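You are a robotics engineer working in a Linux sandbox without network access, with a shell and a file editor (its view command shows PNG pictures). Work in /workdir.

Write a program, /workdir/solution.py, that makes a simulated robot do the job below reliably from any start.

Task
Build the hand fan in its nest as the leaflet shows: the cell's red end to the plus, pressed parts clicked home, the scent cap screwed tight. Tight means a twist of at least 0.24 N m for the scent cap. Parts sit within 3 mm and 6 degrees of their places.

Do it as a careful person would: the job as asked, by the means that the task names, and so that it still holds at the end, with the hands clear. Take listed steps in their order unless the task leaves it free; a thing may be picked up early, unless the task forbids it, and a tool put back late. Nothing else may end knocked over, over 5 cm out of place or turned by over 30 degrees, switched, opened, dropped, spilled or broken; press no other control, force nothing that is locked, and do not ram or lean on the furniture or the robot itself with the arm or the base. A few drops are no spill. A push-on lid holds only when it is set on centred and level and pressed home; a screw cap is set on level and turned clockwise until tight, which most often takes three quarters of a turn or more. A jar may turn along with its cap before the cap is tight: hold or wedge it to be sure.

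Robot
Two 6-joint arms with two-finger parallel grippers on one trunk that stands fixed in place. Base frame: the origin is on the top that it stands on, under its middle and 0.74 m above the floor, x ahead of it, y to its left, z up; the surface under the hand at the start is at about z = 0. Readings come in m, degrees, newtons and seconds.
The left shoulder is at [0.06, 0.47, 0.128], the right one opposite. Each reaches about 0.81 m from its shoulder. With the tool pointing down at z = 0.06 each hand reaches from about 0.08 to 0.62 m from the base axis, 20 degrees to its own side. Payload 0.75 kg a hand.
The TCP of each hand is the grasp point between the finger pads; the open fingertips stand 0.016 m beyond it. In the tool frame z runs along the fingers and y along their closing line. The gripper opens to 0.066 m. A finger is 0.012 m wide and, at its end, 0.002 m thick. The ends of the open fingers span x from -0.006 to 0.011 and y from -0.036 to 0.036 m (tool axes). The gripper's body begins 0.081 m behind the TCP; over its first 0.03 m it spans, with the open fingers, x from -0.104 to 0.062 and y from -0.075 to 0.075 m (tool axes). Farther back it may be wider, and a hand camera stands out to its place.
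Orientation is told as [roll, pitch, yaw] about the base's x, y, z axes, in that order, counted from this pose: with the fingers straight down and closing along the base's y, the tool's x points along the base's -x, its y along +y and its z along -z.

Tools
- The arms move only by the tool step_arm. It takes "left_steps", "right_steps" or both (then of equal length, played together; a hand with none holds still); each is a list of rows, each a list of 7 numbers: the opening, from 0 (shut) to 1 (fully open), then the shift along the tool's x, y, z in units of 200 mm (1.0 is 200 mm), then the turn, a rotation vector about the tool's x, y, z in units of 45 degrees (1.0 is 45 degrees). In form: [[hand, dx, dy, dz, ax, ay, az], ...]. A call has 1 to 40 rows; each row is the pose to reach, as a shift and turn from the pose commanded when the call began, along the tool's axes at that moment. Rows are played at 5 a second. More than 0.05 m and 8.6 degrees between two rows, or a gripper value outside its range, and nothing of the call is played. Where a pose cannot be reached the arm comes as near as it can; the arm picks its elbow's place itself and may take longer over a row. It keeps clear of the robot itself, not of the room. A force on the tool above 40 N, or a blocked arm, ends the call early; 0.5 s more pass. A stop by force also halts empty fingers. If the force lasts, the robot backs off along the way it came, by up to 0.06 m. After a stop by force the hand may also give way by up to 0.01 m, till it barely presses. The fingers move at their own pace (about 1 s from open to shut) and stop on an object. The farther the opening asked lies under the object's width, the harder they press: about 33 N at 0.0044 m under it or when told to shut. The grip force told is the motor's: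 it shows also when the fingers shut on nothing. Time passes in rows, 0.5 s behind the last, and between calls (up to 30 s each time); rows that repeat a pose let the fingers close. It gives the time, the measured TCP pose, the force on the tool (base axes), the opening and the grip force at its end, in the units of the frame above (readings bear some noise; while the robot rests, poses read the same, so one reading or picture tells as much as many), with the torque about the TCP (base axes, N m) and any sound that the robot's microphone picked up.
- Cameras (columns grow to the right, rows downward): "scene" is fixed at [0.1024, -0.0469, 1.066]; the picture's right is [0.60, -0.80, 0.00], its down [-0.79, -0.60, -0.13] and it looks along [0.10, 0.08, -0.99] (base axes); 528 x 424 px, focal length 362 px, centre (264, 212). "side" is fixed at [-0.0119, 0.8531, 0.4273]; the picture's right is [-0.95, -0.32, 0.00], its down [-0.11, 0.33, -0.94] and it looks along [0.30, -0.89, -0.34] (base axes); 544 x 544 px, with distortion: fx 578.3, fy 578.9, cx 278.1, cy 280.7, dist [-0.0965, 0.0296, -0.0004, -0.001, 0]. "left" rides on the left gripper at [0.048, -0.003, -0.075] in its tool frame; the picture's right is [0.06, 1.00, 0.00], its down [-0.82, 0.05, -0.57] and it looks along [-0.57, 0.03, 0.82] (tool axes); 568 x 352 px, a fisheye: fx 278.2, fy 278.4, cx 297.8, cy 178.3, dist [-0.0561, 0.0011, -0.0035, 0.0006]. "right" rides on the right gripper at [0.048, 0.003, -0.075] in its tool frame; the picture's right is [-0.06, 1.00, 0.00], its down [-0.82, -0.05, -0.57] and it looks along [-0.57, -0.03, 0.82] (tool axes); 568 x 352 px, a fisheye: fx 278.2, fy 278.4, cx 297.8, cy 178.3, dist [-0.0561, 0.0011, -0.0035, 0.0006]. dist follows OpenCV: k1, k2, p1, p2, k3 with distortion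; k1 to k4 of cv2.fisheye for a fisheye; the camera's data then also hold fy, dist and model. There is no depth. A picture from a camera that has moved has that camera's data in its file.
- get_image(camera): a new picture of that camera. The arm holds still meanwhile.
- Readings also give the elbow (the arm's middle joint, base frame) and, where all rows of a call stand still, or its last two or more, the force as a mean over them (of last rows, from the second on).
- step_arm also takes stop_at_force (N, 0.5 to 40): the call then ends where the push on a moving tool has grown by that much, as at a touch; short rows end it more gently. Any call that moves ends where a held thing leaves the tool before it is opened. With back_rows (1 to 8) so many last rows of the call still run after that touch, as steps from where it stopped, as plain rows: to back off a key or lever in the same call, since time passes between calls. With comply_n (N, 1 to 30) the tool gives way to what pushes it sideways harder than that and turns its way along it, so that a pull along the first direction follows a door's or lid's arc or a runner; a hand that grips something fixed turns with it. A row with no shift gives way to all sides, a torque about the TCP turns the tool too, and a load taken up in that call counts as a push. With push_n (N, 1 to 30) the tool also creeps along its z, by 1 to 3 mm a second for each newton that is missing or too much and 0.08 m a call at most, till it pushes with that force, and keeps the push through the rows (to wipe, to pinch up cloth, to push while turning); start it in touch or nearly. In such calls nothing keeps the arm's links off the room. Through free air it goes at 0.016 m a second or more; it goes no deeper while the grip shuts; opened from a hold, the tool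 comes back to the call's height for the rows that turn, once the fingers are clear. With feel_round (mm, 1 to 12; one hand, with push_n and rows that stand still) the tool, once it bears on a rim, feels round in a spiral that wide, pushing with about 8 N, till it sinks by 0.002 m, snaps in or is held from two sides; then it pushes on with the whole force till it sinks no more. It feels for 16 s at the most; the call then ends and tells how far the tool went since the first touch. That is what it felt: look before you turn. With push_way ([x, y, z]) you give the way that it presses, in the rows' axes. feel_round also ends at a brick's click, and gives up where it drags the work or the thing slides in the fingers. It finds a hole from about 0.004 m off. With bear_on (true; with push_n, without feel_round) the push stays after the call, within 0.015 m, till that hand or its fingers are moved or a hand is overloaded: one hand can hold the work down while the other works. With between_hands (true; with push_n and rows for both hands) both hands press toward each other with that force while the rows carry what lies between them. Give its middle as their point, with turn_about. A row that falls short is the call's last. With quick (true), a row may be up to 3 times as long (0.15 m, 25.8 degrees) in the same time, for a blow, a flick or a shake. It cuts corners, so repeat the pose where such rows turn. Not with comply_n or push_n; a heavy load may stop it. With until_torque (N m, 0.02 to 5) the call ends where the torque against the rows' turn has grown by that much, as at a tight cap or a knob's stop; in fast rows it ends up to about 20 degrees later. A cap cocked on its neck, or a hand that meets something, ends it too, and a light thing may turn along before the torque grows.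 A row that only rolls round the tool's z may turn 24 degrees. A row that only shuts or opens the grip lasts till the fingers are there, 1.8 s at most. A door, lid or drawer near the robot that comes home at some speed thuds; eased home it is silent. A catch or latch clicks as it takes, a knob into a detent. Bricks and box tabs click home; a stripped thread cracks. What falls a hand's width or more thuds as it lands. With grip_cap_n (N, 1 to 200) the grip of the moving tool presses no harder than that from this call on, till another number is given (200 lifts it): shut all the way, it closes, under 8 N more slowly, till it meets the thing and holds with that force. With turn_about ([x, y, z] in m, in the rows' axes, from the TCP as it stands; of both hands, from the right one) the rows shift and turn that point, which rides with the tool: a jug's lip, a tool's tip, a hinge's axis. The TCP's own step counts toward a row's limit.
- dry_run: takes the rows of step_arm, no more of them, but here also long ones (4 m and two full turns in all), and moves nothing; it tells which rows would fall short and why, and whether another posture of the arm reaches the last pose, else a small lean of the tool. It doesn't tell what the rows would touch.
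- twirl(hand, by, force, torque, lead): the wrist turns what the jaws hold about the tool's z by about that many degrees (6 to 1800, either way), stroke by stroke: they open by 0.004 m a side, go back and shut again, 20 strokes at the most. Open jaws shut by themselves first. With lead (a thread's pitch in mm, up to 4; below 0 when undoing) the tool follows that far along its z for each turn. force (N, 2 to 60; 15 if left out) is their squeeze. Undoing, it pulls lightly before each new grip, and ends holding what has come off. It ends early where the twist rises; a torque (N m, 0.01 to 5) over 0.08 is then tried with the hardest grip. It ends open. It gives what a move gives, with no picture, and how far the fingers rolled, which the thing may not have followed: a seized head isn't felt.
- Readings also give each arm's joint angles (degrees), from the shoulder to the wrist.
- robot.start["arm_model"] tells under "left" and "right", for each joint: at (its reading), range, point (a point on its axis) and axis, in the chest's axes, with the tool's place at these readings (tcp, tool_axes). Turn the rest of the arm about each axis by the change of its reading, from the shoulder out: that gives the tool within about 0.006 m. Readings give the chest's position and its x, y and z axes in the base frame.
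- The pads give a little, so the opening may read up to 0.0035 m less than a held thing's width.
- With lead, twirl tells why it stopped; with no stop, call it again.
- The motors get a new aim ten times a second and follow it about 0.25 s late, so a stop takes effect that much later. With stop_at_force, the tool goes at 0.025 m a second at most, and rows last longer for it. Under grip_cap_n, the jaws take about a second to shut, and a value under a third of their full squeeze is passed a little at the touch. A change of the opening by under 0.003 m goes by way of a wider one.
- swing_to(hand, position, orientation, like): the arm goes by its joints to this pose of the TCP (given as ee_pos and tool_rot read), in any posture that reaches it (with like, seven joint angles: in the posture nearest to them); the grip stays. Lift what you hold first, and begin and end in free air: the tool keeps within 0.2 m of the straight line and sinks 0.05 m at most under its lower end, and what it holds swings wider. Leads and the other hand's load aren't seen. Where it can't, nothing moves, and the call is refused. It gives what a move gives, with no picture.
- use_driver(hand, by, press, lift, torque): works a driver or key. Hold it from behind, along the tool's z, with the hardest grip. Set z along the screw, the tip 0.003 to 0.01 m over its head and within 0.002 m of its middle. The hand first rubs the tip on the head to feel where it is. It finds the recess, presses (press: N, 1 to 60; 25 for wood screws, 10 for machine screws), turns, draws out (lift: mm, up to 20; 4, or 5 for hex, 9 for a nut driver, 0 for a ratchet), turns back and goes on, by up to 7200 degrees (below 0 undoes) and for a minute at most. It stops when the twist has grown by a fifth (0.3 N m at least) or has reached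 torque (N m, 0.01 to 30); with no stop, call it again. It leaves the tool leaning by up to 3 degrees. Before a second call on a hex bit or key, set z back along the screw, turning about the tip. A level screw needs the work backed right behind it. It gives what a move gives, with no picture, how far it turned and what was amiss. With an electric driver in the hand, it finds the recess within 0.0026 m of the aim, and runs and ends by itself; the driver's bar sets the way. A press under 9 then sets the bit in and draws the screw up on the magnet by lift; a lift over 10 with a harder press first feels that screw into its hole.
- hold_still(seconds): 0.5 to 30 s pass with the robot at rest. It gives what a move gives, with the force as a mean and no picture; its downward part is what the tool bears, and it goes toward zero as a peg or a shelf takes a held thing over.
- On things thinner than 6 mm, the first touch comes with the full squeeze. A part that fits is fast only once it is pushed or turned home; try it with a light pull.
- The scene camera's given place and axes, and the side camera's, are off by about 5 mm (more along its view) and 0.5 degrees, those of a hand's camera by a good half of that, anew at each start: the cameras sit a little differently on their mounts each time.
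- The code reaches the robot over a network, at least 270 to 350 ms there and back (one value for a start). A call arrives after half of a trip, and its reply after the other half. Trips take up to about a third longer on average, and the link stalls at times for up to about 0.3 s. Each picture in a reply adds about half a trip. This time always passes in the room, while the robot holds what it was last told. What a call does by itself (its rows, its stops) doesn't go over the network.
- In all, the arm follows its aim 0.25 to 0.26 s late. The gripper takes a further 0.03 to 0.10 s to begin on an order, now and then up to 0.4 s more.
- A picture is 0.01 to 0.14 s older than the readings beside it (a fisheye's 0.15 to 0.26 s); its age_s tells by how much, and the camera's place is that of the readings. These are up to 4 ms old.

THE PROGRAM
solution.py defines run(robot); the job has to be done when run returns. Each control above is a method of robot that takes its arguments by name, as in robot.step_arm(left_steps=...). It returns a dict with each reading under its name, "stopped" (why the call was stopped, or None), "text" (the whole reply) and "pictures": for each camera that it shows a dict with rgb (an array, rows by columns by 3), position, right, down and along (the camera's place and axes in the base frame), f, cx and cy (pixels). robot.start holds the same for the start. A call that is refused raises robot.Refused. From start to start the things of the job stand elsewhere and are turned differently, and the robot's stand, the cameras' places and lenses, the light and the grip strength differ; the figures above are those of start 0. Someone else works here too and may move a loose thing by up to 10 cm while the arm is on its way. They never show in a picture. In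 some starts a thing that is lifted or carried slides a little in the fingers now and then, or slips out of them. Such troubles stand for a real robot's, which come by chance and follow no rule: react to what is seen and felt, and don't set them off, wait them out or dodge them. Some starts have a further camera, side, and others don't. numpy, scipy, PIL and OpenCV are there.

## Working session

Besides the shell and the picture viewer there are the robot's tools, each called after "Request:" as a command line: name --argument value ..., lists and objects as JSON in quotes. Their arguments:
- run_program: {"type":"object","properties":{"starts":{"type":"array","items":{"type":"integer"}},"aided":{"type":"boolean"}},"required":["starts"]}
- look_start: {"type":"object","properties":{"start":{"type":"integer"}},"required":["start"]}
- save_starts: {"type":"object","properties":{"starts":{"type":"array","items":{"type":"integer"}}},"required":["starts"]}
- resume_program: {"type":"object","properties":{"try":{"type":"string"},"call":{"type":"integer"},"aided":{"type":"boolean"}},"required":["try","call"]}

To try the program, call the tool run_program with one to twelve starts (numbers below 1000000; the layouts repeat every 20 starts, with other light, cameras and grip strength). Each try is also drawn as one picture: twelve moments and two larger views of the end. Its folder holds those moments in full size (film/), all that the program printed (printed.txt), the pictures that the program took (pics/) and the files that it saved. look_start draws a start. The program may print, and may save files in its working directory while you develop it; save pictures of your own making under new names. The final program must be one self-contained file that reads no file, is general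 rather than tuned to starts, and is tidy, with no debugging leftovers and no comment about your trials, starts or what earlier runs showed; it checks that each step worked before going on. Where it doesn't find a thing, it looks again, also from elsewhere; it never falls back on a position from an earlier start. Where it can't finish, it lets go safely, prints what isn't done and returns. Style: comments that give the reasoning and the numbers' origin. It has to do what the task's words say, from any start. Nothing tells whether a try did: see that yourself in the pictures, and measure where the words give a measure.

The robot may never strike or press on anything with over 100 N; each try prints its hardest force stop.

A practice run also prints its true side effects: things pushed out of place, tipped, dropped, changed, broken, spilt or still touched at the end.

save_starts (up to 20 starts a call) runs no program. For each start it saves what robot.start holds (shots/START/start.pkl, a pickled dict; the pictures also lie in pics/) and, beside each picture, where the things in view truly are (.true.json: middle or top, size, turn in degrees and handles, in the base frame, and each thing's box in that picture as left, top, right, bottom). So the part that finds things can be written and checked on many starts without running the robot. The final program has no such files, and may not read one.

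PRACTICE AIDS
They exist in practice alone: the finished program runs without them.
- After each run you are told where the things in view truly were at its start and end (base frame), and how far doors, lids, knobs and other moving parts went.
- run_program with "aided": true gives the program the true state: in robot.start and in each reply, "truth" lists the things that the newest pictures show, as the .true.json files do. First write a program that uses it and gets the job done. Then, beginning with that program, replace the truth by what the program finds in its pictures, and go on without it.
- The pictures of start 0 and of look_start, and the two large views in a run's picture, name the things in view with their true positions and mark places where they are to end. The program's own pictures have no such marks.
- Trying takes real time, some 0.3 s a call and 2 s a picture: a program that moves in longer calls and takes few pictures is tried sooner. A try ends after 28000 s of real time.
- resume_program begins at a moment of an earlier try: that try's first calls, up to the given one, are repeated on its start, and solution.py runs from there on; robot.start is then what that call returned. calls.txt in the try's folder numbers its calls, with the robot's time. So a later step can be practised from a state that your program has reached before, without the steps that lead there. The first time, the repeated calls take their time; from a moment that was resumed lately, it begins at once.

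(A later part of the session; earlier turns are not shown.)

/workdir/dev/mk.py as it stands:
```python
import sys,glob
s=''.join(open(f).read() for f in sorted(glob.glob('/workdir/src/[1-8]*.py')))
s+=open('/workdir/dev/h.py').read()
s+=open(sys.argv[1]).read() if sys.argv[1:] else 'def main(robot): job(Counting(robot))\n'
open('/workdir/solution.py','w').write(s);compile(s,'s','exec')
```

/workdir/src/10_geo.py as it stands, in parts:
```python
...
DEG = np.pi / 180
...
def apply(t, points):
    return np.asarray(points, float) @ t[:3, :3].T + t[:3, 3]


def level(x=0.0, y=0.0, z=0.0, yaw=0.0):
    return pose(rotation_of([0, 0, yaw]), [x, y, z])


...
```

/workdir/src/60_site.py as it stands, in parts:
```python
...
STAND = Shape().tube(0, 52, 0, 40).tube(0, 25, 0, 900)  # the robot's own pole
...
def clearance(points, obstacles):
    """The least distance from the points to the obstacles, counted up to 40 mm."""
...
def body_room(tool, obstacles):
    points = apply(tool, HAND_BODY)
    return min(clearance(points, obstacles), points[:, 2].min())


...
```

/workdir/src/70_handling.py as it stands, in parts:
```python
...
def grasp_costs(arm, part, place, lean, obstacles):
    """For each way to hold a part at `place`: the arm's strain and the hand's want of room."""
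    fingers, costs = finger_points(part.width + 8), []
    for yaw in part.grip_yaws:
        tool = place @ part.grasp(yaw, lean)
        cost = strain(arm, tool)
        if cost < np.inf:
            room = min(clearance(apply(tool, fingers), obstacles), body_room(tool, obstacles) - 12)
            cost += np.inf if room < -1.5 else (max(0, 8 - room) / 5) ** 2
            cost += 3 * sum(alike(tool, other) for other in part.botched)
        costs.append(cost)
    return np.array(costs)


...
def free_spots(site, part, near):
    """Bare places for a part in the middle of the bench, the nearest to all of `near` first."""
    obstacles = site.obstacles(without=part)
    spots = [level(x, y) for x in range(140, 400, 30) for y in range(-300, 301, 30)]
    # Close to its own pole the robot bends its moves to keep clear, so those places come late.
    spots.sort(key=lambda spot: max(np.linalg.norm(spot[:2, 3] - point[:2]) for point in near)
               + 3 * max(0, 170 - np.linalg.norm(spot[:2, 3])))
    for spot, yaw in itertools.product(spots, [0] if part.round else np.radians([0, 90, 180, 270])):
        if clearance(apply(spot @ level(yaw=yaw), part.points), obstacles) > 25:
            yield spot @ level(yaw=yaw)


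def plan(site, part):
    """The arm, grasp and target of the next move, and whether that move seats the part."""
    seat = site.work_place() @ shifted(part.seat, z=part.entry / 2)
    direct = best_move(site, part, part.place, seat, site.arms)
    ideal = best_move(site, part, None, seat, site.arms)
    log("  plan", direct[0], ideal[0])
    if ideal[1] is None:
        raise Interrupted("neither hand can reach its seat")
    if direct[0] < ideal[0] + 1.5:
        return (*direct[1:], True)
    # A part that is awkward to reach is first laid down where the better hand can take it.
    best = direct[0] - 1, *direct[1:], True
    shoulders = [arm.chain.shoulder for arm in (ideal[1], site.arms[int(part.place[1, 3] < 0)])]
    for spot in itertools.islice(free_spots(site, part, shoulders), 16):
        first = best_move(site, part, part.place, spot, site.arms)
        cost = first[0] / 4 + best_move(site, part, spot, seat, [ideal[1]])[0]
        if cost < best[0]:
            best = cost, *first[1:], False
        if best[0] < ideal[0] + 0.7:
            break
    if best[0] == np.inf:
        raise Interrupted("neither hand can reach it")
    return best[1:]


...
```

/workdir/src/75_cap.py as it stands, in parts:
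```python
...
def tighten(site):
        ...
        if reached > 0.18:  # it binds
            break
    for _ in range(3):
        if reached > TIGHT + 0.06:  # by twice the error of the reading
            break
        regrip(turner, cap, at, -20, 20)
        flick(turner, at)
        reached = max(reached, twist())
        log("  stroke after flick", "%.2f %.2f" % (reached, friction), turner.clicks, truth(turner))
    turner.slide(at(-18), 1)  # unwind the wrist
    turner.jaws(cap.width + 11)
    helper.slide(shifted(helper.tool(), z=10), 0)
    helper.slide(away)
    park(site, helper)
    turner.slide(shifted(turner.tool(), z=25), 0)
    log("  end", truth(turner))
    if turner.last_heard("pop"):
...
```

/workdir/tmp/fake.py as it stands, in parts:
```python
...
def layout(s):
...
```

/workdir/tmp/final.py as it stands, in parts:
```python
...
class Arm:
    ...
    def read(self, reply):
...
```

```bash
cd /workdir; cat > tmp/t1.py <<'E'
exec(open('/workdir/tmp/fake.py').read().split("if __name__")[0])
site=layout(0); arm=site.arms[0]; part=site.parts[1]
for x in range(80,420,30):
    print(x,[round(float(min(grasp_costs(arm,part,level(x,y),l*DEG,[(STAND,np.eye(4))]).min()+(l/15)**2 for l in (0,10,20,30))),2) for y in (60,30,0,-30,-60,-90,-120)])
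E
python3 tmp/t1.py; grep -h "False lean" runs/05[0-3]*/notes.txt | awk '{print $(NF-3),$(NF-2),$(NF-1)}' | sort | uniq -c | sort -rn | head -20
```

```text
80 [0.0, 1.85, 3.25, 1.74, 0.0, 0.47, 0.98]
110 [0.0, 0.0, 0.01, 0.0, 0.0, 0.44, 1.08]
140 [0.0, 0.0, 0.0, 0.0, 0.01, 0.44, 1.34]
170 [0.0, 0.0, 0.0, 0.0, 0.07, 0.44, 1.78]
200 [0.0, 0.0, 0.0, 0.0, 0.25, 0.49, 1.78]
230 [0.0, 0.0, 0.0, 0.0, 0.44, 0.71, 1.8]
260 [0.0, 0.0, 0.0, 0.03, 0.44, 1.31, 2.03]
290 [0.0, 0.0, 0.0, 0.33, 0.5, 1.78, 2.66]
320 [0.0, 0.0, 0.02, 0.44, 0.96, 1.85, 4.0]
350 [0.0, 0.0, 0.42, 0.5, 1.78, 2.39, 4.11]
380 [0.0, 0.13, 0.44, 1.19, 1.88, 4.0, 4.78]
410 [0.04, 0.44, 0.75, 1.78, 2.76, 4.19, 7.09]
     10 0 [170. 0.
      5 0 [170. 30.
      4 10 [170. 0.
      4 0 [170. -60.
      3 0 [170. 60.
      3 0 [140. 240.
      3 0 [140. 0.
      2 30 [350. 60.
      2 0 [260. 0.
      2 0 [140. 90.
      1 [ 230. -300.
      1 [ 230. -270.
      1 [ 200. -270.
      1 [ 170. -270.
      1 [ 170. -210.
      1 [ 140. -240.
      1 [ 140. -210.
      1 [ 140. -180.
      1 [ 140. -150.
      1 20 [170. 30.
```

```bash
cd /workdir; python3 - <<'E'
p='src/70_handling.py'; s=open(p).read()
s=s.replace("body_room(tool, obstacles) - 12)\n            cost +=","body_room(tool, obstacles) - 15)\n            cost +=")
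old=s[s.index("    # Close to its own pole the robot bends"):s.index("def plan(")]
new='''    # Close to the robot's own pole a hand has little room, so those places come late.
    spots.sort(key=lambda spot: max(np.linalg.norm(spot[:2, 3] - point[:2]) for point in near)
               + 3 * max(0, 255 - np.linalg.norm(spot[:2, 3])))
    for spot, yaw in itertools.product(spots, [0] if part.round else np.radians([90, 270, 180, 0])):
        if clearance(apply(spot @ level(yaw=yaw), part.points), obstacles) > 25:
            yield spot @ level(yaw=yaw)


'''
s=s.replace(old,new); open(p,'w').write(s)
E
(python3 tmp/fake.py 0 1 2 3 4 5 6 7 8 9 > tmp/f0.txt 2>&1 &) ; python3 tmp/fake.py 10 11 12 13 14 15 16 17 18 19 > tmp/f1.txt 2>&1; sleep 20; cat tmp/f0.txt tmp/f1.txt | cut -c1-200
```

```text
0 [450. -10.] ok she~L0 sheR10 motL20 impL20 keyR10 boaR10 celL10 covR10 wheR10 griR20 padR20 capR20 [('right', array([260., -90.]))] room [17, 40] 22s
1 [400.  40.] ok sheL0 motL0 impL10 keyL10 boa~L20 boaL0 celL0 cov~R0 covL0 whe~R0 wheL10 gri~R0 griL10 pad~R10 padL10 cap~R0 capL10 [('left', array([440.,  90.]))] room [13, 21] 60s
2 [400.  40.] ok sheL0 motL10 impL10 keyL10 boaL0 celR10 cov~R0 covL0 wheL10 gri~R20 griL10 pad~R20 padL10 cap~R20 capL10 [('left', array([450.,  90.]))] room [18, 36] 89s
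3 [450. -60.] ok she~L0 sheR0 mot~L0 motR10 imp~L0 impR10 key~L0 keyR10 boa~L0 boaR10 celR0 covR0 wheR0 griR10 padR10 capR10 [('right', array([270., -90.]))] room [32, 40] 51s
4 [450. -60.] ok she~L0 sheR0 motR10 imp~L0 impR10 key~L0 keyR10 boa~L10 boaR0 celR0 covR0 wheR0 griR10 padR10 capR10 [('right', array([270., -90.]))] room [23, 36] 43s
5 [400. -10.] ok sheL10 motL10 impL20 key~L20 keyR10 boaL10 celR0 covR0 wheR10 griR10 padR10 capR10 [('right', array([270., -90.]))] room [36, 31] 83s
6 [400.  90.] ok sheL0 motL0 impL0 keyL10 boaL0 cel~R20 celL0 cov~L20 covL0 whe~R0 wheL0 griL0 pad~R0 padL0 cap~R0 capL10 [('left', array([450.,  90.]))] room [34, 37] 56s
7 [400.  40.] ok sheL0 motL10 impL10 keyL10 boaL0 cel~R20 celL0 covR10 whe~R0 wheL10 gri~R0 griL10 pad~R0 padL10 cap~R0 capL10 [('left', array([450.,  90.]))] room [17, 14] 77s
10 [400.  40.] ok sheL0 motL10 impL10 keyL10 boaL0 celR10 covR10 whe~R0 wheL10 gri~R0 griL10 pad~R10 padL10 cap~R0 capL10 [('left', array([450.,  90.]))] room [40, 20] 47s
11 [300. -60.] ok sheR10 motL10 impL10 keyL10 boaR10 celR0 covR0 wheR10 griR0 padR0 capR0 [('left', array([450.,  90.]))] room [31, 21] 29s
12 [350. -60.] ok sheR10 mot~L0 motR0 imp~L0 impR10 keyR10 boa~L0 boaR10 cel~R0 celR0 covR0 wheR0 griR0 padR0 capR0 [('right', array([270., -90.]))] room [38, 40] 41s
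13 [450.  40.] ok sheL10 motL10 impL10 key~R10 keyL10 boaL10 celL0 cov~R0 covL0 whe~R0 wheL10 gri~R0 griL10 padL20 cap~R0 capL20 [('left', array([450.,  90.]))] room [40, 34] 50s
14 [400.  90.] ok sheL0 mot~L0 motL0 impL0 keyL10 boaL10 cel~R0 celL0 cov~R20 covL0 whe~R0 wheL0 griL0 pad~R0 padL0 cap~R0 capL0 [('left', array([450.,  90.]))] room [40, 30] 91s
15 [350. -60.] ok she~L0 sheR0 motR0 imp~L0 impR10 keyL10 boa~L0 boaR10 celR0 covR0 wheR0 griR0 padR0 capR0 [('right', array([270., -90.]))] room [38, 24] 40s
16 [ 450. -110.] ok sheR10 mot~L10 motR0 imp~L0 impR0 keyR10 boa~L0 boaR0 celR0 covR0 wheR0 griR0 padR10 capR10 [('right', array([270., -90.]))] room [28, 40] 44s
17 [400. -60.] ok sheR10 mot~L0 motR0 imp~L0 impR10 key~L0 keyR10 boaR10 celR0 covR0 wheR0 griR0 padR10 capR10 [('right', array([270., -90.]))] room [29, 28] 52s
18 [ 350. -160.] ok sheR0 mot~L0 motR0 impR0 keyR10 boa~L0 boaR0 celR0 covR0 wheR0 griR0 padR10 capR10 [('right', array([270., -90.]))] room [25, 20] 39s
19 [350.  90.] ok sheL0 motL0 impL10 keyL10 boaL0 cel~R0 celL20 cov~R0 covL20 whe~R0 wheL0 griL0 padL0 cap~R0 capL10 [('left', array([450.,  90.]))] room [21, 33] 65s
rows 2154 over 0.12581244196843083 near 0.1564531104921077
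```

```bash
cd /workdir; python3 dev/mk.py; cat tmp/f0.txt | tail -3 | cut -c1-160
```

```text
6 [400.  90.] ok sheL0 motL0 impL0 keyL10 boaL0 cel~R20 celL0 cov~L20 covL0 whe~R0 wheL0 griL0 pad~R0 padL0 cap~R0 capL10 [('left', array([450.,  90.]))] room [
7 [400.  40.] ok sheL0 motL10 impL10 keyL10 boaL0 cel~R20 celL0 covR10 whe~R0 wheL10 gri~R0 griL10 pad~R0 padL10 cap~R0 capL10 [('left', array([450.,  90.]))] r
8 [400. -60.] ok sheR0 mot~L0 motR0 imp~L0 impR10 key~L0 keyR10 boa~L0 boaR10 cel~L10 celR0 covR0 wheR0 griR0 padR10 capR10 [('right', array([270., -90.]))] roo
```

Request:
run_program --starts '[100,101,102,103,104,105,106,107,108,109,110,111]' --aided true

```text
start 100: the program ran to its end; ended at 1153 s after 826 calls; force stops 0; side effects: none; picture: runs/054_start100/film.png
truly, at the start (base frame, m): front shell middle [0.235, 0.301, 0.017], turned -147.0 degrees; power key middle [0.28, -0.139, 0.006], turned 158.0 degrees; speed board middle [0.262, 0.021, 0.014], turned 163.0 degrees; scent pad middle [0.358, -0.074, 0.005], turned -142.0 degrees; motor middle [0.423, 0.172, 0.014], turned -49.0 degrees; five-blade impeller middle [0.372, 0.265, 0.008], turned 64.0 degrees; short cell middle [0.322, 0.146, 0.009], turned -118.0 degrees; handle cover middle [0.468, -0.125, 0.01], turned -81.0 degrees; speed wheel middle [0.232, -0.316, 0.006], turned -128.0 degrees; back grille middle [0.473, -0.227, 0.015], turned -76.0 degrees; scent cap middle [0.316, -0.191, 0.007], turned 106.0 degrees; short cell rest middle [0.37, -0.125, 0.004], turned 0.0 degrees; three-blade propeller middle [0.434, -0.419, 0.01], turned -70.0 degrees; hand fan leaflet middle [0.639, -0.01, 0.133], turned -90.0 degrees; speed knob middle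 [0.33, -0.45, 0.007], turned -90.0 degrees; battery lid middle [0.325, -0.535, 0.009], turned -88.0 degrees
truly, at the end (base frame, m): front shell middle [0.397, -0.01, 0.027], turned -90.0 degrees; power key middle [0.393, -0.01, 0.028], turned 98.0 degrees; speed board middle [0.393, -0.01, 0.049], turned -90.0 degrees; scent pad middle [0.45, -0.01, 0.068], turned 150.0 degrees; motor middle [0.449, -0.01, 0.03], turned -69.0 degrees; five-blade impeller middle [0.449, -0.01, 0.042], turned 29.0 degrees; short cell middle [0.343, -0.01, 0.037], turned -90.0 degrees; handle cover middle [0.36, -0.01, 0.045], turned -90.0 degrees; speed wheel middle [0.393, -0.01, 0.061], turned -28.0 degrees; back grille middle [0.449, -0.01, 0.053], turned -23.0 degrees; scent cap middle [0.449, -0.01, 0.07], turned 85.0 degrees; speed knob middle [0.33, -0.45, 0.007], turned -90.0 degrees; battery lid middle [0.325, -0.535, 0.009], turned -88.0 degrees; three-blade propeller middle [0.434, -0.419, 0.01], turned -70.0 degrees; long cell middle [0.305, -0.645, 0.013], turned -90.0 degrees; long cell middle [0.345, -0.645, 0.013], turned -90.0 degrees
The fan is built.

start 101: the program ran to its end; ended at 1488 s after 1015 calls; force stops 0; side effects: none; picture: runs/054_start101/film.png
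truly, at the start (base frame, m): front shell middle [0.172, 0.059, 0.017], turned 35.0 degrees; power key middle [0.331, 0.295, 0.006], turned 113.0 degrees; speed board middle [0.556, 0.313, 0.014], turned 162.0 degrees; scent pad middle [0.387, -0.026, 0.005], turned 76.0 degrees; motor middle [0.177, 0.337, 0.014], turned -144.0 degrees; five-blade impeller middle [0.361, 0.217, 0.008], turned -165.0 degrees; short cell middle [0.38, 0.146, 0.009], turned 80.0 degrees; handle cover middle [0.399, -0.168, 0.01], turned 155.0 degrees; speed wheel middle [0.286, -0.292, 0.006], turned 178.0 degrees; back grille middle [0.511, -0.237, 0.015], turned 172.0 degrees; scent cap middle [0.231, -0.169, 0.007], turned 1.0 degrees; short cell rest middle [0.32, -0.075, 0.004], turned 0.0 degrees; hand fan leaflet middle [0.56, 0.047, 0.133], turned -92.0 degrees; three-blade propeller middle [0.384, -0.369, 0.01], turned -70.0 degrees; speed knob middle [0.28, -0.4, 0.007], turned -90.0 degrees
truly, at the end (base frame, m): front shell middle [0.348, 0.04, 0.027], turned -90.0 degrees; power key middle [0.345, 0.04, 0.028], turned 133.0 degrees; scent pad middle [0.401, 0.04, 0.068], turned -97.0 degrees; motor middle [0.401, 0.04, 0.03], turned -84.0 degrees; five-blade impeller middle [0.401, 0.041, 0.042], turned -166.0 degrees; short cell middle [0.295, 0.04, 0.037], turned -89.0 degrees; handle cover middle [0.312, 0.04, 0.045], turned -90.0 degrees; speed wheel middle [0.345, 0.041, 0.061], turned -163.0 degrees; back grille middle [0.401, 0.04, 0.053], turned 22.0 degrees; scent cap middle [0.401, 0.04, 0.07], turned 173.0 degrees; battery lid middle [0.275, -0.485, 0.009], turned -88.0 degrees; speed knob middle [0.28, -0.4, 0.007], turned -90.0 degrees; three-blade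 propeller middle [0.384, -0.369, 0.01], turned -70.0 degrees; long cell middle [0.255, -0.595, 0.013], turned -90.0 degrees; long cell middle [0.295, -0.595, 0.013], turned -90.0 degrees; long cell rest middle [0.275, -0.595, 0.004], turned -90.0 degrees
The fan is built.

start 102: the program ran to its end; ended at 1364 s after 926 calls; force stops 0; side effects: none; picture: runs/054_start102/film.png
truly, at the start (base frame, m): front shell middle [0.226, 0.117, 0.017], turned 86.0 degrees; power key middle [0.419, 0.239, 0.006], turned 18.0 degrees; speed board middle [0.551, 0.345, 0.014], turned 132.0 degrees; scent pad middle [0.255, -0.17, 0.005], turned 171.0 degrees; motor middle [0.349, 0.354, 0.014], turned 16.0 degrees; five-blade impeller middle [0.277, 0.242, 0.008], turned -115.0 degrees; short cell middle [0.206, -0.127, 0.009], turned -132.0 degrees; handle cover middle [0.266, -0.226, 0.01], turned -78.0 degrees; speed wheel middle [0.358, -0.031, 0.006], turned 10.0 degrees; back grille middle [0.389, -0.215, 0.015], turned 23.0 degrees; scent cap middle [0.453, -0.067, 0.007], turned 175.0 degrees; short cell rest middle [0.277, -0.077, 0.004], turned -13.0 degrees; hand fan leaflet middle [0.589, 0.043, 0.133], turned -89.0 degrees; three-blade propeller middle [0.384, -0.369, 0.01], turned -70.0 degrees; speed knob middle [0.28, -0.4, 0.007], turned -90.0 degrees
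truly, at the end (base frame, m): front shell middle [0.348, 0.04, 0.027], turned -90.0 degrees; power key middle [0.345, 0.04, 0.028], turned 57.0 degrees; speed board middle [0.344, 0.04, 0.049], turned -90.0 degrees; scent pad middle [0.4, 0.04, 0.068], turned 166.0 degrees; motor middle [0.401, 0.039, 0.03], turned -84.0 degrees; five-blade impeller middle [0.4, 0.04, 0.042], turned -126.0 degrees; short cell middle [0.295, 0.04, 0.038], turned -89.0 degrees; handle cover middle [0.312, 0.04, 0.045], turned -90.0 degrees; speed wheel middle [0.344, 0.04, 0.061], turned 9.0 degrees; back grille middle [0.401, 0.039, 0.053], turned -7.0 degrees; scent cap middle [0.401, 0.039, 0.07], turned -171.0 degrees; battery lid middle [0.275, -0.485, 0.009], turned -88.0 degrees; speed knob middle [0.28, -0.4, 0.007], turned -90.0 degrees; three-blade propeller middle [0.384, -0.369, 0.01], turned -70.0 degrees; long cell middle [0.255, -0.595, 0.013], turned -90.0 degrees; long cell middle [0.295, -0.595, 0.013], turned -90.0 degrees
The fan is built.

start 103: the program ran to its end; ended at 1694 s after 1178 calls; force stops 0; side effects: none; picture: runs/054_start103/film.png
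truly, at the start (base frame, m): front shell middle [0.368, 0.062, 0.017], turned 99.0 degrees; power key middle [0.414, 0.271, 0.006], turned -163.0 degrees; speed board middle [0.529, 0.278, 0.014], turned 168.0 degrees; scent pad middle [0.346, -0.342, 0.005], turned -172.0 degrees; motor middle [0.219, 0.115, 0.014], turned -177.0 degrees; five-blade impeller middle [0.341, 0.178, 0.008], turned 79.0 degrees; short cell middle [0.254, -0.354, 0.009], turned -84.0 degrees; handle cover middle [0.237, -0.18, 0.01], turned 44.0 degrees; speed wheel middle [0.34, -0.288, 0.006], turned -92.0 degrees; back grille middle [0.508, -0.332, 0.015], turned 32.0 degrees; scent cap middle [0.462, -0.146, 0.007], turned 56.0 degrees; short cell rest middle [0.37, -0.175, 0.004], turned 0.0 degrees; three-blade propeller middle [0.434, -0.469, 0.01], turned -70.0 degrees; speed knob middle [0.33, -0.5, 0.007], turned -90.0 degrees; hand fan leaflet middle [0.634, -0.049, 0.133], turned -91.0 degrees; battery lid middle [0.325, -0.585, 0.009], turned -88.0 degrees
truly, at the end (base frame, m): front shell middle [0.397, -0.06, 0.027], turned -90.0 degrees; power key middle [0.393, -0.06, 0.028], turned 100.0 degrees; speed board middle [0.393, -0.061, 0.049], turned -90.0 degrees; scent pad middle [0.449, -0.061, 0.068], turned -179.0 degrees; motor middle [0.449, -0.06, 0.03], turned 161.0 degrees; five-blade impeller middle [0.45, -0.061, 0.042], turned 50.0 degrees; short cell middle [0.343, -0.06, 0.037], turned -90.0 degrees; handle cover middle [0.36, -0.06, 0.045], turned -90.0 degrees; speed wheel middle [0.393, -0.061, 0.061], turned -11.0 degrees; back grille middle [0.449, -0.06, 0.053], turned 1.0 degrees; scent cap middle [0.449, -0.06, 0.07], turned 34.0 degrees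; speed knob middle [0.33, -0.5, 0.007], turned -90.0 degrees; battery lid middle [0.325, -0.585, 0.009], turned -88.0 degrees; three-blade propeller middle [0.434, -0.469, 0.01], turned -70.0 degrees; long cell middle [0.305, -0.695, 0.013], turned -90.0 degrees; long cell middle [0.345, -0.695, 0.013], turned -90.0 degrees
fitting the back grille: it has slid in the fingers
fitting the back grille: stopped in row 5 (right hand): the held thing left the tool; the commanded pose is now the measured one
fitting the back grille: it is no longer where it was
fitting the back grille: it has slid in the fingers
The fan is built.

start 104: the program ran to its end; ended at 1305 s after 920 calls; force stops 0; side effects: none; picture: runs/054_start104/film.png
truly, at the start (base frame, m): front shell middle [0.395, 0.095, 0.017], turned -75.0 degrees; power key middle [0.26, 0.136, 0.006], turned 166.0 degrees; speed board middle [0.587, 0.236, 0.014], turned 156.0 degrees; scent pad middle [0.292, -0.167, 0.005], turned 30.0 degrees; motor middle [0.479, -0.137, 0.014], turned -86.0 degrees; five-blade impeller middle [0.468, 0.277, 0.008], turned -43.0 degrees; short cell middle [0.242, -0.105, 0.009], turned 11.0 degrees; handle cover middle [0.485, -0.23, 0.01], turned 30.0 degrees; speed wheel middle [0.238, -0.347, 0.006], turned -103.0 degrees; back grille middle [0.371, -0.313, 0.015], turned -129.0 degrees; scent cap middle [0.558, -0.374, 0.007], turned 52.0 degrees; short cell rest middle [0.37, -0.175, 0.004], turned 0.0 degrees; hand fan leaflet middle [0.639, -0.06, 0.133], turned -90.0 degrees; speed knob middle [0.33, -0.5, 0.007], turned -90.0 degrees; three-blade propeller middle [0.434, -0.469, 0.01], turned -70.0 degrees
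truly, at the end (base frame, m): front shell middle [0.397, -0.06, 0.027], turned -90.0 degrees; power key middle [0.393, -0.06, 0.028], turned 103.0 degrees; speed board middle [0.393, -0.06, 0.049], turned -89.0 degrees; scent pad middle [0.449, -0.06, 0.068], turned -16.0 degrees; motor middle [0.449, -0.06, 0.03], turned -85.0 degrees; five-blade impeller middle [0.449, -0.059, 0.042], turned -167.0 degrees; short cell middle [0.343, -0.06, 0.037], turned -90.0 degrees; handle cover middle [0.36, -0.06, 0.045], turned -90.0 degrees; speed wheel middle [0.393, -0.06, 0.061], turned -144.0 degrees; back grille middle [0.449, -0.06, 0.053], turned -91.0 degrees; scent cap middle [0.449, -0.06, 0.07], turned 78.0 degrees; speed knob middle [0.33, -0.5, 0.007], turned -90.0 degrees; battery lid middle [0.325, -0.585, 0.009], turned -88.0 degrees; three-blade propeller middle [0.434, -0.469, 0.01], turned -70.0 degrees; long cell middle [0.305, -0.695, 0.013], turned -90.0 degrees; long cell middle [0.345, -0.695, 0.013], turned -90.0 degrees
fitting the motor: it is no longer where it was
The fan is built.

start 105: the program ran to its end; ended at 1119 s after 771 calls; force stops 0; side effects: none; picture: runs/054_start105/film.png
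truly, at the start (base frame, m): front shell middle [0.381, 0.114, 0.017], turned -102.0 degrees; power key middle [0.467, 0.021, 0.006], turned -104.0 degrees; speed board middle [0.305, 0.357, 0.014], turned 100.0 degrees; scent pad middle [0.259, -0.302, 0.005], turned 49.0 degrees; motor middle [0.402, 0.207, 0.014], turned -141.0 degrees; five-blade impeller middle [0.309, 0.23, 0.008], turned 0.0 degrees; short cell middle [0.387, -0.23, 0.009], turned 35.0 degrees; handle cover middle [0.416, -0.136, 0.01], turned -106.0 degrees; speed wheel middle [0.174, -0.069, 0.006], turned 170.0 degrees; back grille middle [0.263, -0.225, 0.015], turned -94.0 degrees; scent cap middle [0.164, -0.235, 0.007], turned 109.0 degrees; short cell rest middle [0.32, -0.125, 0.004], turned 0.0 degrees; hand fan leaflet middle [0.591, -0.002, 0.133], turned -90.0 degrees; three-blade propeller middle [0.384, -0.419, 0.01], turned -70.0 degrees; speed knob middle [0.28, -0.45, 0.007], turned -90.0 degrees; battery lid middle [0.275, -0.535, 0.009], turned -88.0 degrees
truly, at the end (base frame, m): front shell middle [0.348, -0.01, 0.027], turned -90.0 degrees; power key middle [0.345, -0.009, 0.028], turned 100.0 degrees; speed board middle [0.345, -0.009, 0.049], turned -91.0 degrees; scent pad middle [0.401, -0.01, 0.068], turned -24.0 degrees; motor middle [0.401, -0.01, 0.03], turned -161.0 degrees; five-blade impeller middle [0.401, -0.01, 0.042], turned -22.0 degrees; short cell middle [0.295, -0.01, 0.038], turned -90.0 degrees; handle cover middle [0.312, -0.01, 0.045], turned -90.0 degrees; speed wheel middle [0.345, -0.009, 0.061], turned 149.0 degrees; back grille middle [0.401, -0.01, 0.053], turned -121.0 degrees; scent cap middle [0.401, -0.01, 0.07], turned 8.0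 degrees; speed knob middle [0.28, -0.45, 0.007], turned -90.0 degrees; battery lid middle [0.275, -0.535, 0.009], turned -88.0 degrees; three-blade propeller middle [0.384, -0.419, 0.01], turned -70.0 degrees; long cell middle [0.255, -0.645, 0.013], turned -90.0 degrees; long cell middle [0.295, -0.645, 0.013], turned -90.0 degrees
The fan is built.

start 106: the program ran to its end; ended at 1354 s after 916 calls; force stops 0; side effects: none; picture: runs/054_start106/film.png
truly, at the start (base frame, m): front shell middle [0.255, 0.176, 0.017], turned -87.0 degrees; power key middle [0.268, 0.006, 0.006], turned -6.0 degrees; speed board middle [0.1, 0.146, 0.014], turned -95.0 degrees; scent pad middle [0.38, -0.077, 0.005], turned -125.0 degrees; motor middle [0.434, 0.285, 0.014], turned -21.0 degrees; five-blade impeller middle [0.362, 0.351, 0.008], turned 72.0 degrees; short cell middle [0.342, -0.148, 0.009], turned -23.0 degrees; handle cover middle [0.419, -0.016, 0.01], turned 86.0 degrees; speed wheel middle [0.277, -0.191, 0.006], turned 162.0 degrees; back grille middle [0.199, -0.048, 0.015], turned -95.0 degrees; scent cap middle [0.283, -0.099, 0.007], turned 43.0 degrees; short cell rest middle [0.32, -0.025, 0.004], turned 0.0 degrees; three-blade propeller middle [0.384, -0.319, 0.01], turned -70.0 degrees; speed knob middle [0.28, -0.35, 0.007], turned -90.0 degrees; hand fan leaflet middle [0.589, 0.105, 0.133], turned -89.0 degrees; battery lid middle [0.275, -0.435, 0.009], turned -88.0 degrees
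truly, at the end (base frame, m): front shell middle [0.348, 0.09, 0.027], turned -90.0 degrees; power key middle [0.345, 0.09, 0.028], turned 55.0 degrees; speed board middle [0.345, 0.091, 0.049], turned -91.0 degrees; scent pad middle [0.401, 0.091, 0.068], turned -156.0 degrees; motor middle [0.401, 0.09, 0.03], turned -20.0 degrees; five-blade impeller middle [0.401, 0.09, 0.042], turned 50.0 degrees; short cell middle [0.295, 0.09, 0.038], turned -90.0 degrees; handle cover middle [0.312, 0.09, 0.045], turned -90.0 degrees; speed wheel middle [0.345, 0.091, 0.061], turned 162.0 degrees; back grille middle [0.401, 0.09, 0.053], turned -146.0 degrees; scent cap middle [0.401, 0.09, 0.07], turned 18.0 degrees; battery lid middle [0.275, -0.435, 0.009], turned -88.0 degrees; long cell middle [0.255, -0.545, 0.013], turned -90.0 degrees; speed knob middle [0.28, -0.35, 0.007], turned -90.0 degrees; long cell middle [0.295, -0.545, 0.013], turned -90.0 degrees; long cell rest middle [0.275, -0.545, 0.004], turned -90.0 degrees
The fan is built.

start 107: the program ran to its end; ended at 1409 s after 904 calls; force stops 0; side effects: none; picture: runs/054_start107/film.png
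truly, at the start (base frame, m): front shell middle [0.376, 0.115, 0.017], turned -64.0 degrees; power key middle [0.462, 0.382, 0.006], turned -23.0 degrees; speed board middle [0.262, 0.364, 0.014], turned 167.0 degrees; scent pad middle [0.294, -0.2, 0.005], turned 35.0 degrees; motor middle [0.531, 0.288, 0.014], turned 28.0 degrees; five-blade impeller middle [0.299, 0.288, 0.008], turned 40.0 degrees; short cell middle [0.546, -0.219, 0.009], turned 13.0 degrees; handle cover middle [0.224, -0.126, 0.01], turned 95.0 degrees; speed wheel middle [0.456, -0.154, 0.006], turned 17.0 degrees; back grille middle [0.422, -0.07, 0.015], turned -114.0 degrees; scent cap middle [0.37, -0.161, 0.007], turned -178.0 degrees; short cell rest middle [0.32, -0.075, 0.004], turned 0.0 degrees; hand fan leaflet middle [0.589, 0.04, 0.133], turned -90.0 degrees; three-blade propeller middle [0.384, -0.369, 0.01], turned -70.0 degrees; speed knob middle [0.28, -0.4, 0.007], turned -90.0 degrees
truly, at the end (base frame, m): front shell middle [0.348, 0.04, 0.027], turned -90.0 degrees; power key middle [0.344, 0.04, 0.028], turned -5.0 degrees; speed board middle [0.344, 0.04, 0.049], turned -91.0 degrees; scent pad middle [0.401, 0.04, 0.068], turned 50.0 degrees; motor middle [0.4, 0.039, 0.03], turned -34.0 degrees; five-blade impeller middle [0.4, 0.039, 0.042], turned 10.0 degrees; handle cover middle [0.311, 0.04, 0.045], turned -90.0 degrees; speed wheel middle [0.344, 0.04, 0.061], turned -41.0 degrees; back grille middle [0.4, 0.039, 0.053], turned -63.0 degrees; scent cap middle [0.4, 0.039, 0.07], turned -159.0 degrees; battery lid middle [0.275, -0.485, 0.009], turned -88.0 degrees; speed knob middle [0.28, -0.4, 0.007], turned -90.0 degrees; long cell middle [0.255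, -0.595, 0.013], turned -90.0 degrees; three-blade propeller middle [0.384, -0.369, 0.01], turned -70.0 degrees; long cell middle [0.295, -0.595, 0.013], turned -90.0 degrees; long cell rest middle [0.275, -0.595, 0.004], turned -90.0 degrees
The fan is built.

start 108: the program ran to its end; ended at 2056 s after 1456 calls; force stops 0; side effects: none; picture: runs/054_start108/film.png
truly, at the start (base frame, m): front shell middle [0.229, 0.051, 0.017], turned -66.0 degrees; power key middle [0.314, 0.157, 0.006], turned 55.0 degrees; speed board middle [0.38, 0.188, 0.014], turned -86.0 degrees; scent pad middle [0.249, -0.237, 0.005], turned -33.0 degrees; motor middle [0.354, 0.087, 0.014], turned -84.0 degrees; five-blade impeller middle [0.229, 0.184, 0.008], turned 97.0 degrees; short cell middle [0.422, 0.04, 0.009], turned -137.0 degrees; handle cover middle [0.275, -0.331, 0.01], turned 49.0 degrees; speed wheel middle [0.229, -0.155, 0.006], turned -53.0 degrees; back grille middle [0.518, -0.376, 0.015], turned 120.0 degrees; scent cap middle [0.154, -0.105, 0.007], turned -164.0 degrees; short cell rest middle [0.32, -0.175, 0.004], turned 0.0 degrees; hand fan leaflet middle [0.589, -0.06, 0.133], turned -90.0 degrees; three-blade propeller middle [0.384, -0.469, 0.01], turned -70.0 degrees; speed knob middle [0.28, -0.5, 0.007], turned -90.0 degrees
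truly, at the end (base frame, m): front shell middle [0.347, -0.06, 0.027], turned -89.0 degrees; speed board middle [0.344, -0.06, 0.049], turned -89.0 degrees; scent pad middle [0.4, -0.059, 0.068], turned -121.0 degrees; motor middle [0.4, -0.059, 0.03], turned -83.0 degrees; five-blade impeller middle [0.4, -0.059, 0.042], turned 122.0 degrees; short cell middle [0.294, -0.06, 0.037], turned -89.0 degrees; handle cover middle [0.311, -0.06, 0.045], turned -89.0 degrees; speed wheel middle [0.344, -0.06, 0.061], turned -51.0 degrees; back grille middle [0.4, -0.059, 0.053], turned 40.0 degrees; scent cap middle [0.4, -0.059, 0.07], turned 124.0 degrees; speed knob middle [0.28, -0.5, 0.007], turned -90.0 degrees; three-blade propeller middle [0.384, -0.469, 0.01], turned -70.0 degrees; battery lid middle [0.275, -0.585, 0.009], turned -88.0 degrees; long cell middle [0.255, -0.695, 0.013], turned -90.0 degrees; long cell middle [0.295, -0.695, 0.013], turned -90.0 degrees; back guard middle [0.415, -0.645, 0.022], turned -90.0 degrees
fitting the five-blade impeller: stopped in row 2 (right hand): the held thing left the tool; the commanded pose is now the measured one
fitting the five-blade impeller: it is no longer where it was
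fitting the scent pad: it does not go into its seat
The fan is built.

start 109: the program ran to its end; ended at 1273 s after 916 calls; force stops 0; side effects: none; picture: runs/054_start109/film.png
truly, at the start (base frame, m): front shell middle [0.146, 0.288, 0.017], turned -159.0 degrees; power key middle [0.172, 0.159, 0.006], turned 163.0 degrees; speed board middle [0.425, 0.206, 0.014], turned 32.0 degrees; scent pad middle [0.129, -0.226, 0.005], turned 64.0 degrees; motor middle [0.331, 0.216, 0.014], turned -30.0 degrees; five-blade impeller middle [0.189, 0.045, 0.008], turned -148.0 degrees; short cell middle [0.24, -0.128, 0.009], turned 74.0 degrees; handle cover middle [0.33, -0.175, 0.01], turned -93.0 degrees; speed wheel middle [0.132, -0.057, 0.006], turned 111.0 degrees; back grille middle [0.312, -0.291, 0.015], turned 87.0 degrees; scent cap middle [0.169, -0.358, 0.007], turned -110.0 degrees; short cell rest middle [0.22, -0.175, 0.004], turned 0.0 degrees; hand fan leaflet middle [0.489, -0.06, 0.133], turned -90.0 degrees
truly, at the end (base frame, m): front shell middle [0.248, -0.06, 0.027], turned -90.0 degrees; power key middle [0.244, -0.06, 0.028], turned 62.0 degrees; speed board middle [0.244, -0.06, 0.049], turned -91.0 degrees; scent pad middle [0.3, -0.061, 0.068], turned 8.0 degrees; motor middle [0.3, -0.06, 0.03], turned -50.0 degrees; five-blade impeller middle [0.301, -0.06, 0.042], turned 121.0 degrees; short cell middle [0.194, -0.06, 0.037], turned -90.0 degrees; handle cover middle [0.211, -0.06, 0.045], turned -90.0 degrees; speed wheel middle [0.244, -0.06, 0.061], turned -142.0 degrees; back grille middle [0.3, -0.06, 0.053], turned 80.0 degrees; scent cap middle [0.3, -0.06, 0.07], turned -127.0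 degrees; three-blade propeller middle [0.284, -0.469, 0.01], turned -70.0 degrees; speed knob middle [0.18, -0.5, 0.007], turned -90.0 degrees; battery lid middle [0.175, -0.585, 0.009], turned -88.0 degrees; back guard middle [0.315, -0.645, 0.022], turned -90.0 degrees; long cell middle [0.195, -0.695, 0.013], turned -90.0 degrees
fitting the speed wheel: it has slid in the fingers
The fan is built.

start 110: the program ran to its end; ended at 1473 s after 999 calls; force stops 0; side effects: none; picture: runs/054_start110/film.png
truly, at the start (base frame, m): front shell middle [0.171, 0.016, 0.017], turned -13.0 degrees; power key middle [0.16, 0.33, 0.006], turned 157.0 degrees; speed board middle [0.243, 0.241, 0.014], turned -33.0 degrees; scent pad middle [0.562, -0.242, 0.005], turned -135.0 degrees; motor middle [0.348, 0.208, 0.014], turned 173.0 degrees; five-blade impeller middle [0.497, 0.367, 0.008], turned 66.0 degrees; short cell middle [0.328, -0.139, 0.009], turned -30.0 degrees; handle cover middle [0.415, -0.05, 0.01], turned -95.0 degrees; speed wheel middle [0.177, -0.275, 0.006], turned 179.0 degrees; back grille middle [0.427, -0.167, 0.015], turned -67.0 degrees; scent cap middle [0.426, -0.262, 0.007], turned -134.0 degrees; short cell rest middle [0.32, -0.075, 0.004], turned 0.0 degrees; hand fan leaflet middle [0.589, 0.04, 0.133], turned -90.0 degrees; three-blade propeller middle [0.384, -0.369, 0.01], turned -70.0 degrees; speed knob middle [0.28, -0.4, 0.007], turned -90.0 degrees; battery lid middle [0.275, -0.485, 0.009], turned -88.0 degrees
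truly, at the end (base frame, m): front shell middle [0.348, 0.04, 0.027], turned -90.0 degrees; power key middle [0.344, 0.04, 0.028], turned 35.0 degrees; speed board middle [0.344, 0.04, 0.049], turned -89.0 degrees; scent pad middle [0.4, 0.039, 0.068], turned 17.0 degrees; motor middle [0.4, 0.04, 0.03], turned 152.0 degrees; five-blade impeller middle [0.4, 0.039, 0.042], turned 20.0 degrees; short cell middle [0.294, 0.04, 0.037], turned -90.0 degrees; handle cover middle [0.311, 0.04, 0.045], turned -90.0 degrees; speed wheel middle [0.344, 0.04, 0.061], turned -140.0 degrees; back grille middle [0.4, 0.04, 0.053], turned 13.0 degrees; scent cap middle [0.4, 0.04, 0.07], turned -108.0 degrees; battery lid middle [0.275, -0.485, 0.009], turned -88.0 degrees; speed knob middle [0.28, -0.4, 0.007], turned -90.0 degrees; three-blade propeller middle [0.384, -0.369, 0.01], turned -70.0 degrees; long cell middle [0.255, -0.595, 0.013], turned -90.0 degrees; long cell middle [0.295, -0.595, 0.013], turned -90.0 degrees
fitting the motor: it is no longer where it was
fitting the back grille: stopped in row 9 (left hand): the held thing left the tool; the commanded pose is now the measured one
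The fan is built.

start 111: the program ran to its end; ended at 1164 s after 821 calls; force stops 0; side effects: none; picture: runs/054_start111/film.png
truly, at the start (base frame, m): front shell middle [0.272, 0.038, 0.017], turned -86.0 degrees; power key middle [0.299, 0.216, 0.006], turned 131.0 degrees; speed board middle [0.092, 0.101, 0.014], turned -153.0 degrees; scent pad middle [0.349, -0.367, 0.005], turned -68.0 degrees; motor middle [0.409, 0.24, 0.014], turned 99.0 degrees; five-blade impeller middle [0.126, 0.213, 0.008], turned 112.0 degrees; short cell middle [0.077, -0.095, 0.009], turned 132.0 degrees; handle cover middle [0.326, -0.184, 0.01], turned -82.0 degrees; speed wheel middle [0.087, 0.025, 0.006], turned 130.0 degrees; back grille middle [0.262, -0.332, 0.015], turned -70.0 degrees; scent cap middle [0.117, -0.259, 0.007], turned 151.0 degrees; hand fan leaflet middle [0.489, -0.06, 0.133], turned -90.0 degrees; short cell rest middle [0.22, -0.175, 0.004], turned 0.0 degrees; three-blade propeller middle [0.284, -0.469, 0.01], turned -70.0 degrees
truly, at the end (base frame, m): front shell middle [0.247, -0.06, 0.027], turned -90.0 degrees; power key middle [0.244, -0.06, 0.028], turned -12.0 degrees; speed board middle [0.244, -0.06, 0.049], turned -90.0 degrees; scent pad middle [0.3, -0.061, 0.068], turned -71.0 degrees; motor middle [0.3, -0.061, 0.03], turned 58.0 degrees; five-blade impeller middle [0.3, -0.061, 0.042], turned 101.0 degrees; short cell middle [0.194, -0.06, 0.037], turned -91.0 degrees; handle cover middle [0.211, -0.06, 0.045], turned -90.0 degrees; speed wheel middle [0.244, -0.06, 0.061], turned 129.0 degrees; back grille middle [0.3, -0.061, 0.053], turned -95.0 degrees; scent cap middle [0.3, -0.061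, 0.07], turned 80.0 degrees; three-blade propeller middle [0.284, -0.469, 0.01], turned -70.0 degrees; speed knob middle [0.18, -0.5, 0.007], turned -90.0 degrees; battery lid middle [0.175, -0.585, 0.009], turned -88.0 degrees; back guard middle [0.315, -0.645, 0.022], turned -90.0 degrees; long cell middle [0.195, -0.695, 0.013], turned -90.0 degrees
fitting the five-blade impeller: stopped in row 4 (left hand): the held thing left the tool; the commanded pose is now the measured one
fitting the five-blade impeller: stopped in row 8 (left hand): the held thing left the tool; the commanded pose is now the measured one
The fan is built.
```

```bash
cd /workdir; for d in runs/054_start1*; do echo "$d: $(grep -h 'stroke' $d/notes.txt | sed 's/\[.*//' | sed 's/  stroke after flick/F/; s/  stroke//' | awk '{printf "%s ", ($1=="F")? "F"$2 : $1}')  | $(grep -h '  end' $d/notes.txt | cut -c1-110)"; done; grep -h "^!m\|^!!" runs/054_start1*/notes.txt | cut -c1-200
```

```text
runs/054_start100: 0.25 F0.25 F0.27 F0.27   |   end ['grille [449 -10  53] y-23 t0', 'nt cap [449 -10  70] y85 t0']
runs/054_start101: 0.05 0.00 0.05 0.23 F0.27 F0.29 F0.29   |   end ['grille [401  40  53] y22 t0', 'nt cap [401  40  70] y173 t0']
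runs/054_start102: 0.29 F0.29 F0.29 F0.29   |   end ['grille [401  39  53] y-7 t0', 'nt cap [401  39  70] y-171 t0']
runs/054_start103: 0.33   |   end ['grille [449 -60  53] y1 t0', 'nt cap [449 -60  70] y34 t0']
runs/054_start104: 0.31   |   end ['grille [449 -60  53] y-91 t0', 'nt cap [449 -60  70] y78 t0']
runs/054_start105: 0.33   |   end ['grille [401 -10  53] y-121 t0', 'nt cap [401 -10  70] y8 t0']
runs/054_start106: 0.28 F0.28 F0.28 F0.28   |   end ['grille [401  90  53] y-146 t0', 'nt cap [401  90  70] y18 t0']
runs/054_start107: 0.33   |   end ['grille [400  39  53] y-63 t0', 'nt cap [400  39  70] y-159 t0']
runs/054_start108: 0.25 F0.27 F0.27 F0.29   |   end ['grille [400 -59  53] y40 t0', 'nt cap [400 -59  70] y124 t0']
runs/054_start109: 0.33   |   end ['grille [300 -60  53] y80 t0', 'nt cap [300 -60  70] y-127 t0']
runs/054_start110: 0.33   |   end ['grille [400  40  53] y13 t0', 'nt cap [400  40  70] y-108 t0']
runs/054_start111: 0.39   |   end ['grille [300 -61  53] y-95 t0', 'nt cap [300 -61  70] y80 t0']
!m hand fan leaflet [560.  47. 133.] -> [565.  50. 133.] tilt 0
!! fitting the back grille it has slid in the fingers ['grille [ 412 -159   65] y29 t0'] ['grille [ 412 -159   65] y29 t0'] None
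!! fitting the back grille stopped in row 5 (right hand): the held thing left the tool; the commanded pose is now the measured one ['grille [ 429 -231   15] y28 t0'] ['grille [ 429 -231   15] y28 t0']
!! fitting the back grille it is no longer where it was ['grille [ 447 -293   15] y29 t0'] ['grille [ 447 -293   15] y29 t0'] None
!m back grille [ 429. -231.   15.] -> [ 447. -293.   15.] tilt 0
!! fitting the back grille it has slid in the fingers ['grille [ 407 -159   61] y9 t0'] ['grille [ 407 -159   61] y9 t0'] None
!! fitting the motor it is no longer where it was ['motor [ 423 -140   14] y-84 t0'] ['motor [ 423 -140   14] y-84 t0'] None
!m motor [ 479. -137.   14.] -> [ 423. -140.   14.] tilt 0
!! fitting the five-blade impeller stopped in row 2 (right hand): the held thing left the tool; the commanded pose is now the measured one ['peller [239 194   8] y140 t0'] ['peller [239 194   8] y140 
!m five-blade impeller [229. 184.   8.] -> [239. 194.   8.] tilt 0
!! fitting the five-blade impeller it is no longer where it was ['peller [328  46   8] y146 t0'] ['peller [328  46   8] y146 t0'] None
!m five-blade impeller [262.  61.   8.] -> [328.  46.   8.] tilt 0
!! fitting the scent pad it does not go into its seat ['nt pad [400 -62  82] y-65 t1'] ['nt pad [400 -62  82] y-65 t1'] None
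!! fitting the speed wheel it has slid in the fingers [' wheel [ 245 -135   71] y176 t1'] [' wheel [ 245 -135   71] y176 t1'] None
!! fitting the motor it is no longer where it was ['motor [398 174  14] y174 t0'] ['motor [398 174  14] y174 t0'] None
!m motor [348. 208.  14.] -> [398. 174.  14.] tilt 0
!! fitting the back grille stopped in row 9 (left hand): the held thing left the tool; the commanded pose is now the measured one ['grille [ 332 -152   15] y-16 t0'] ['grille [ 332 -152   15] y-16 t0'
!! fitting the five-blade impeller stopped in row 4 (left hand): the held thing left the tool; the commanded pose is now the measured one ['peller [313 -52  45] y141 t79'] ['peller [313 -52  45] y141 
!! fitting the five-blade impeller stopped in row 8 (left hand): the held thing left the tool; the commanded pose is now the measured one ['peller [260  55   8] y-168 t0'] ['peller [260  55   8] y-168
```

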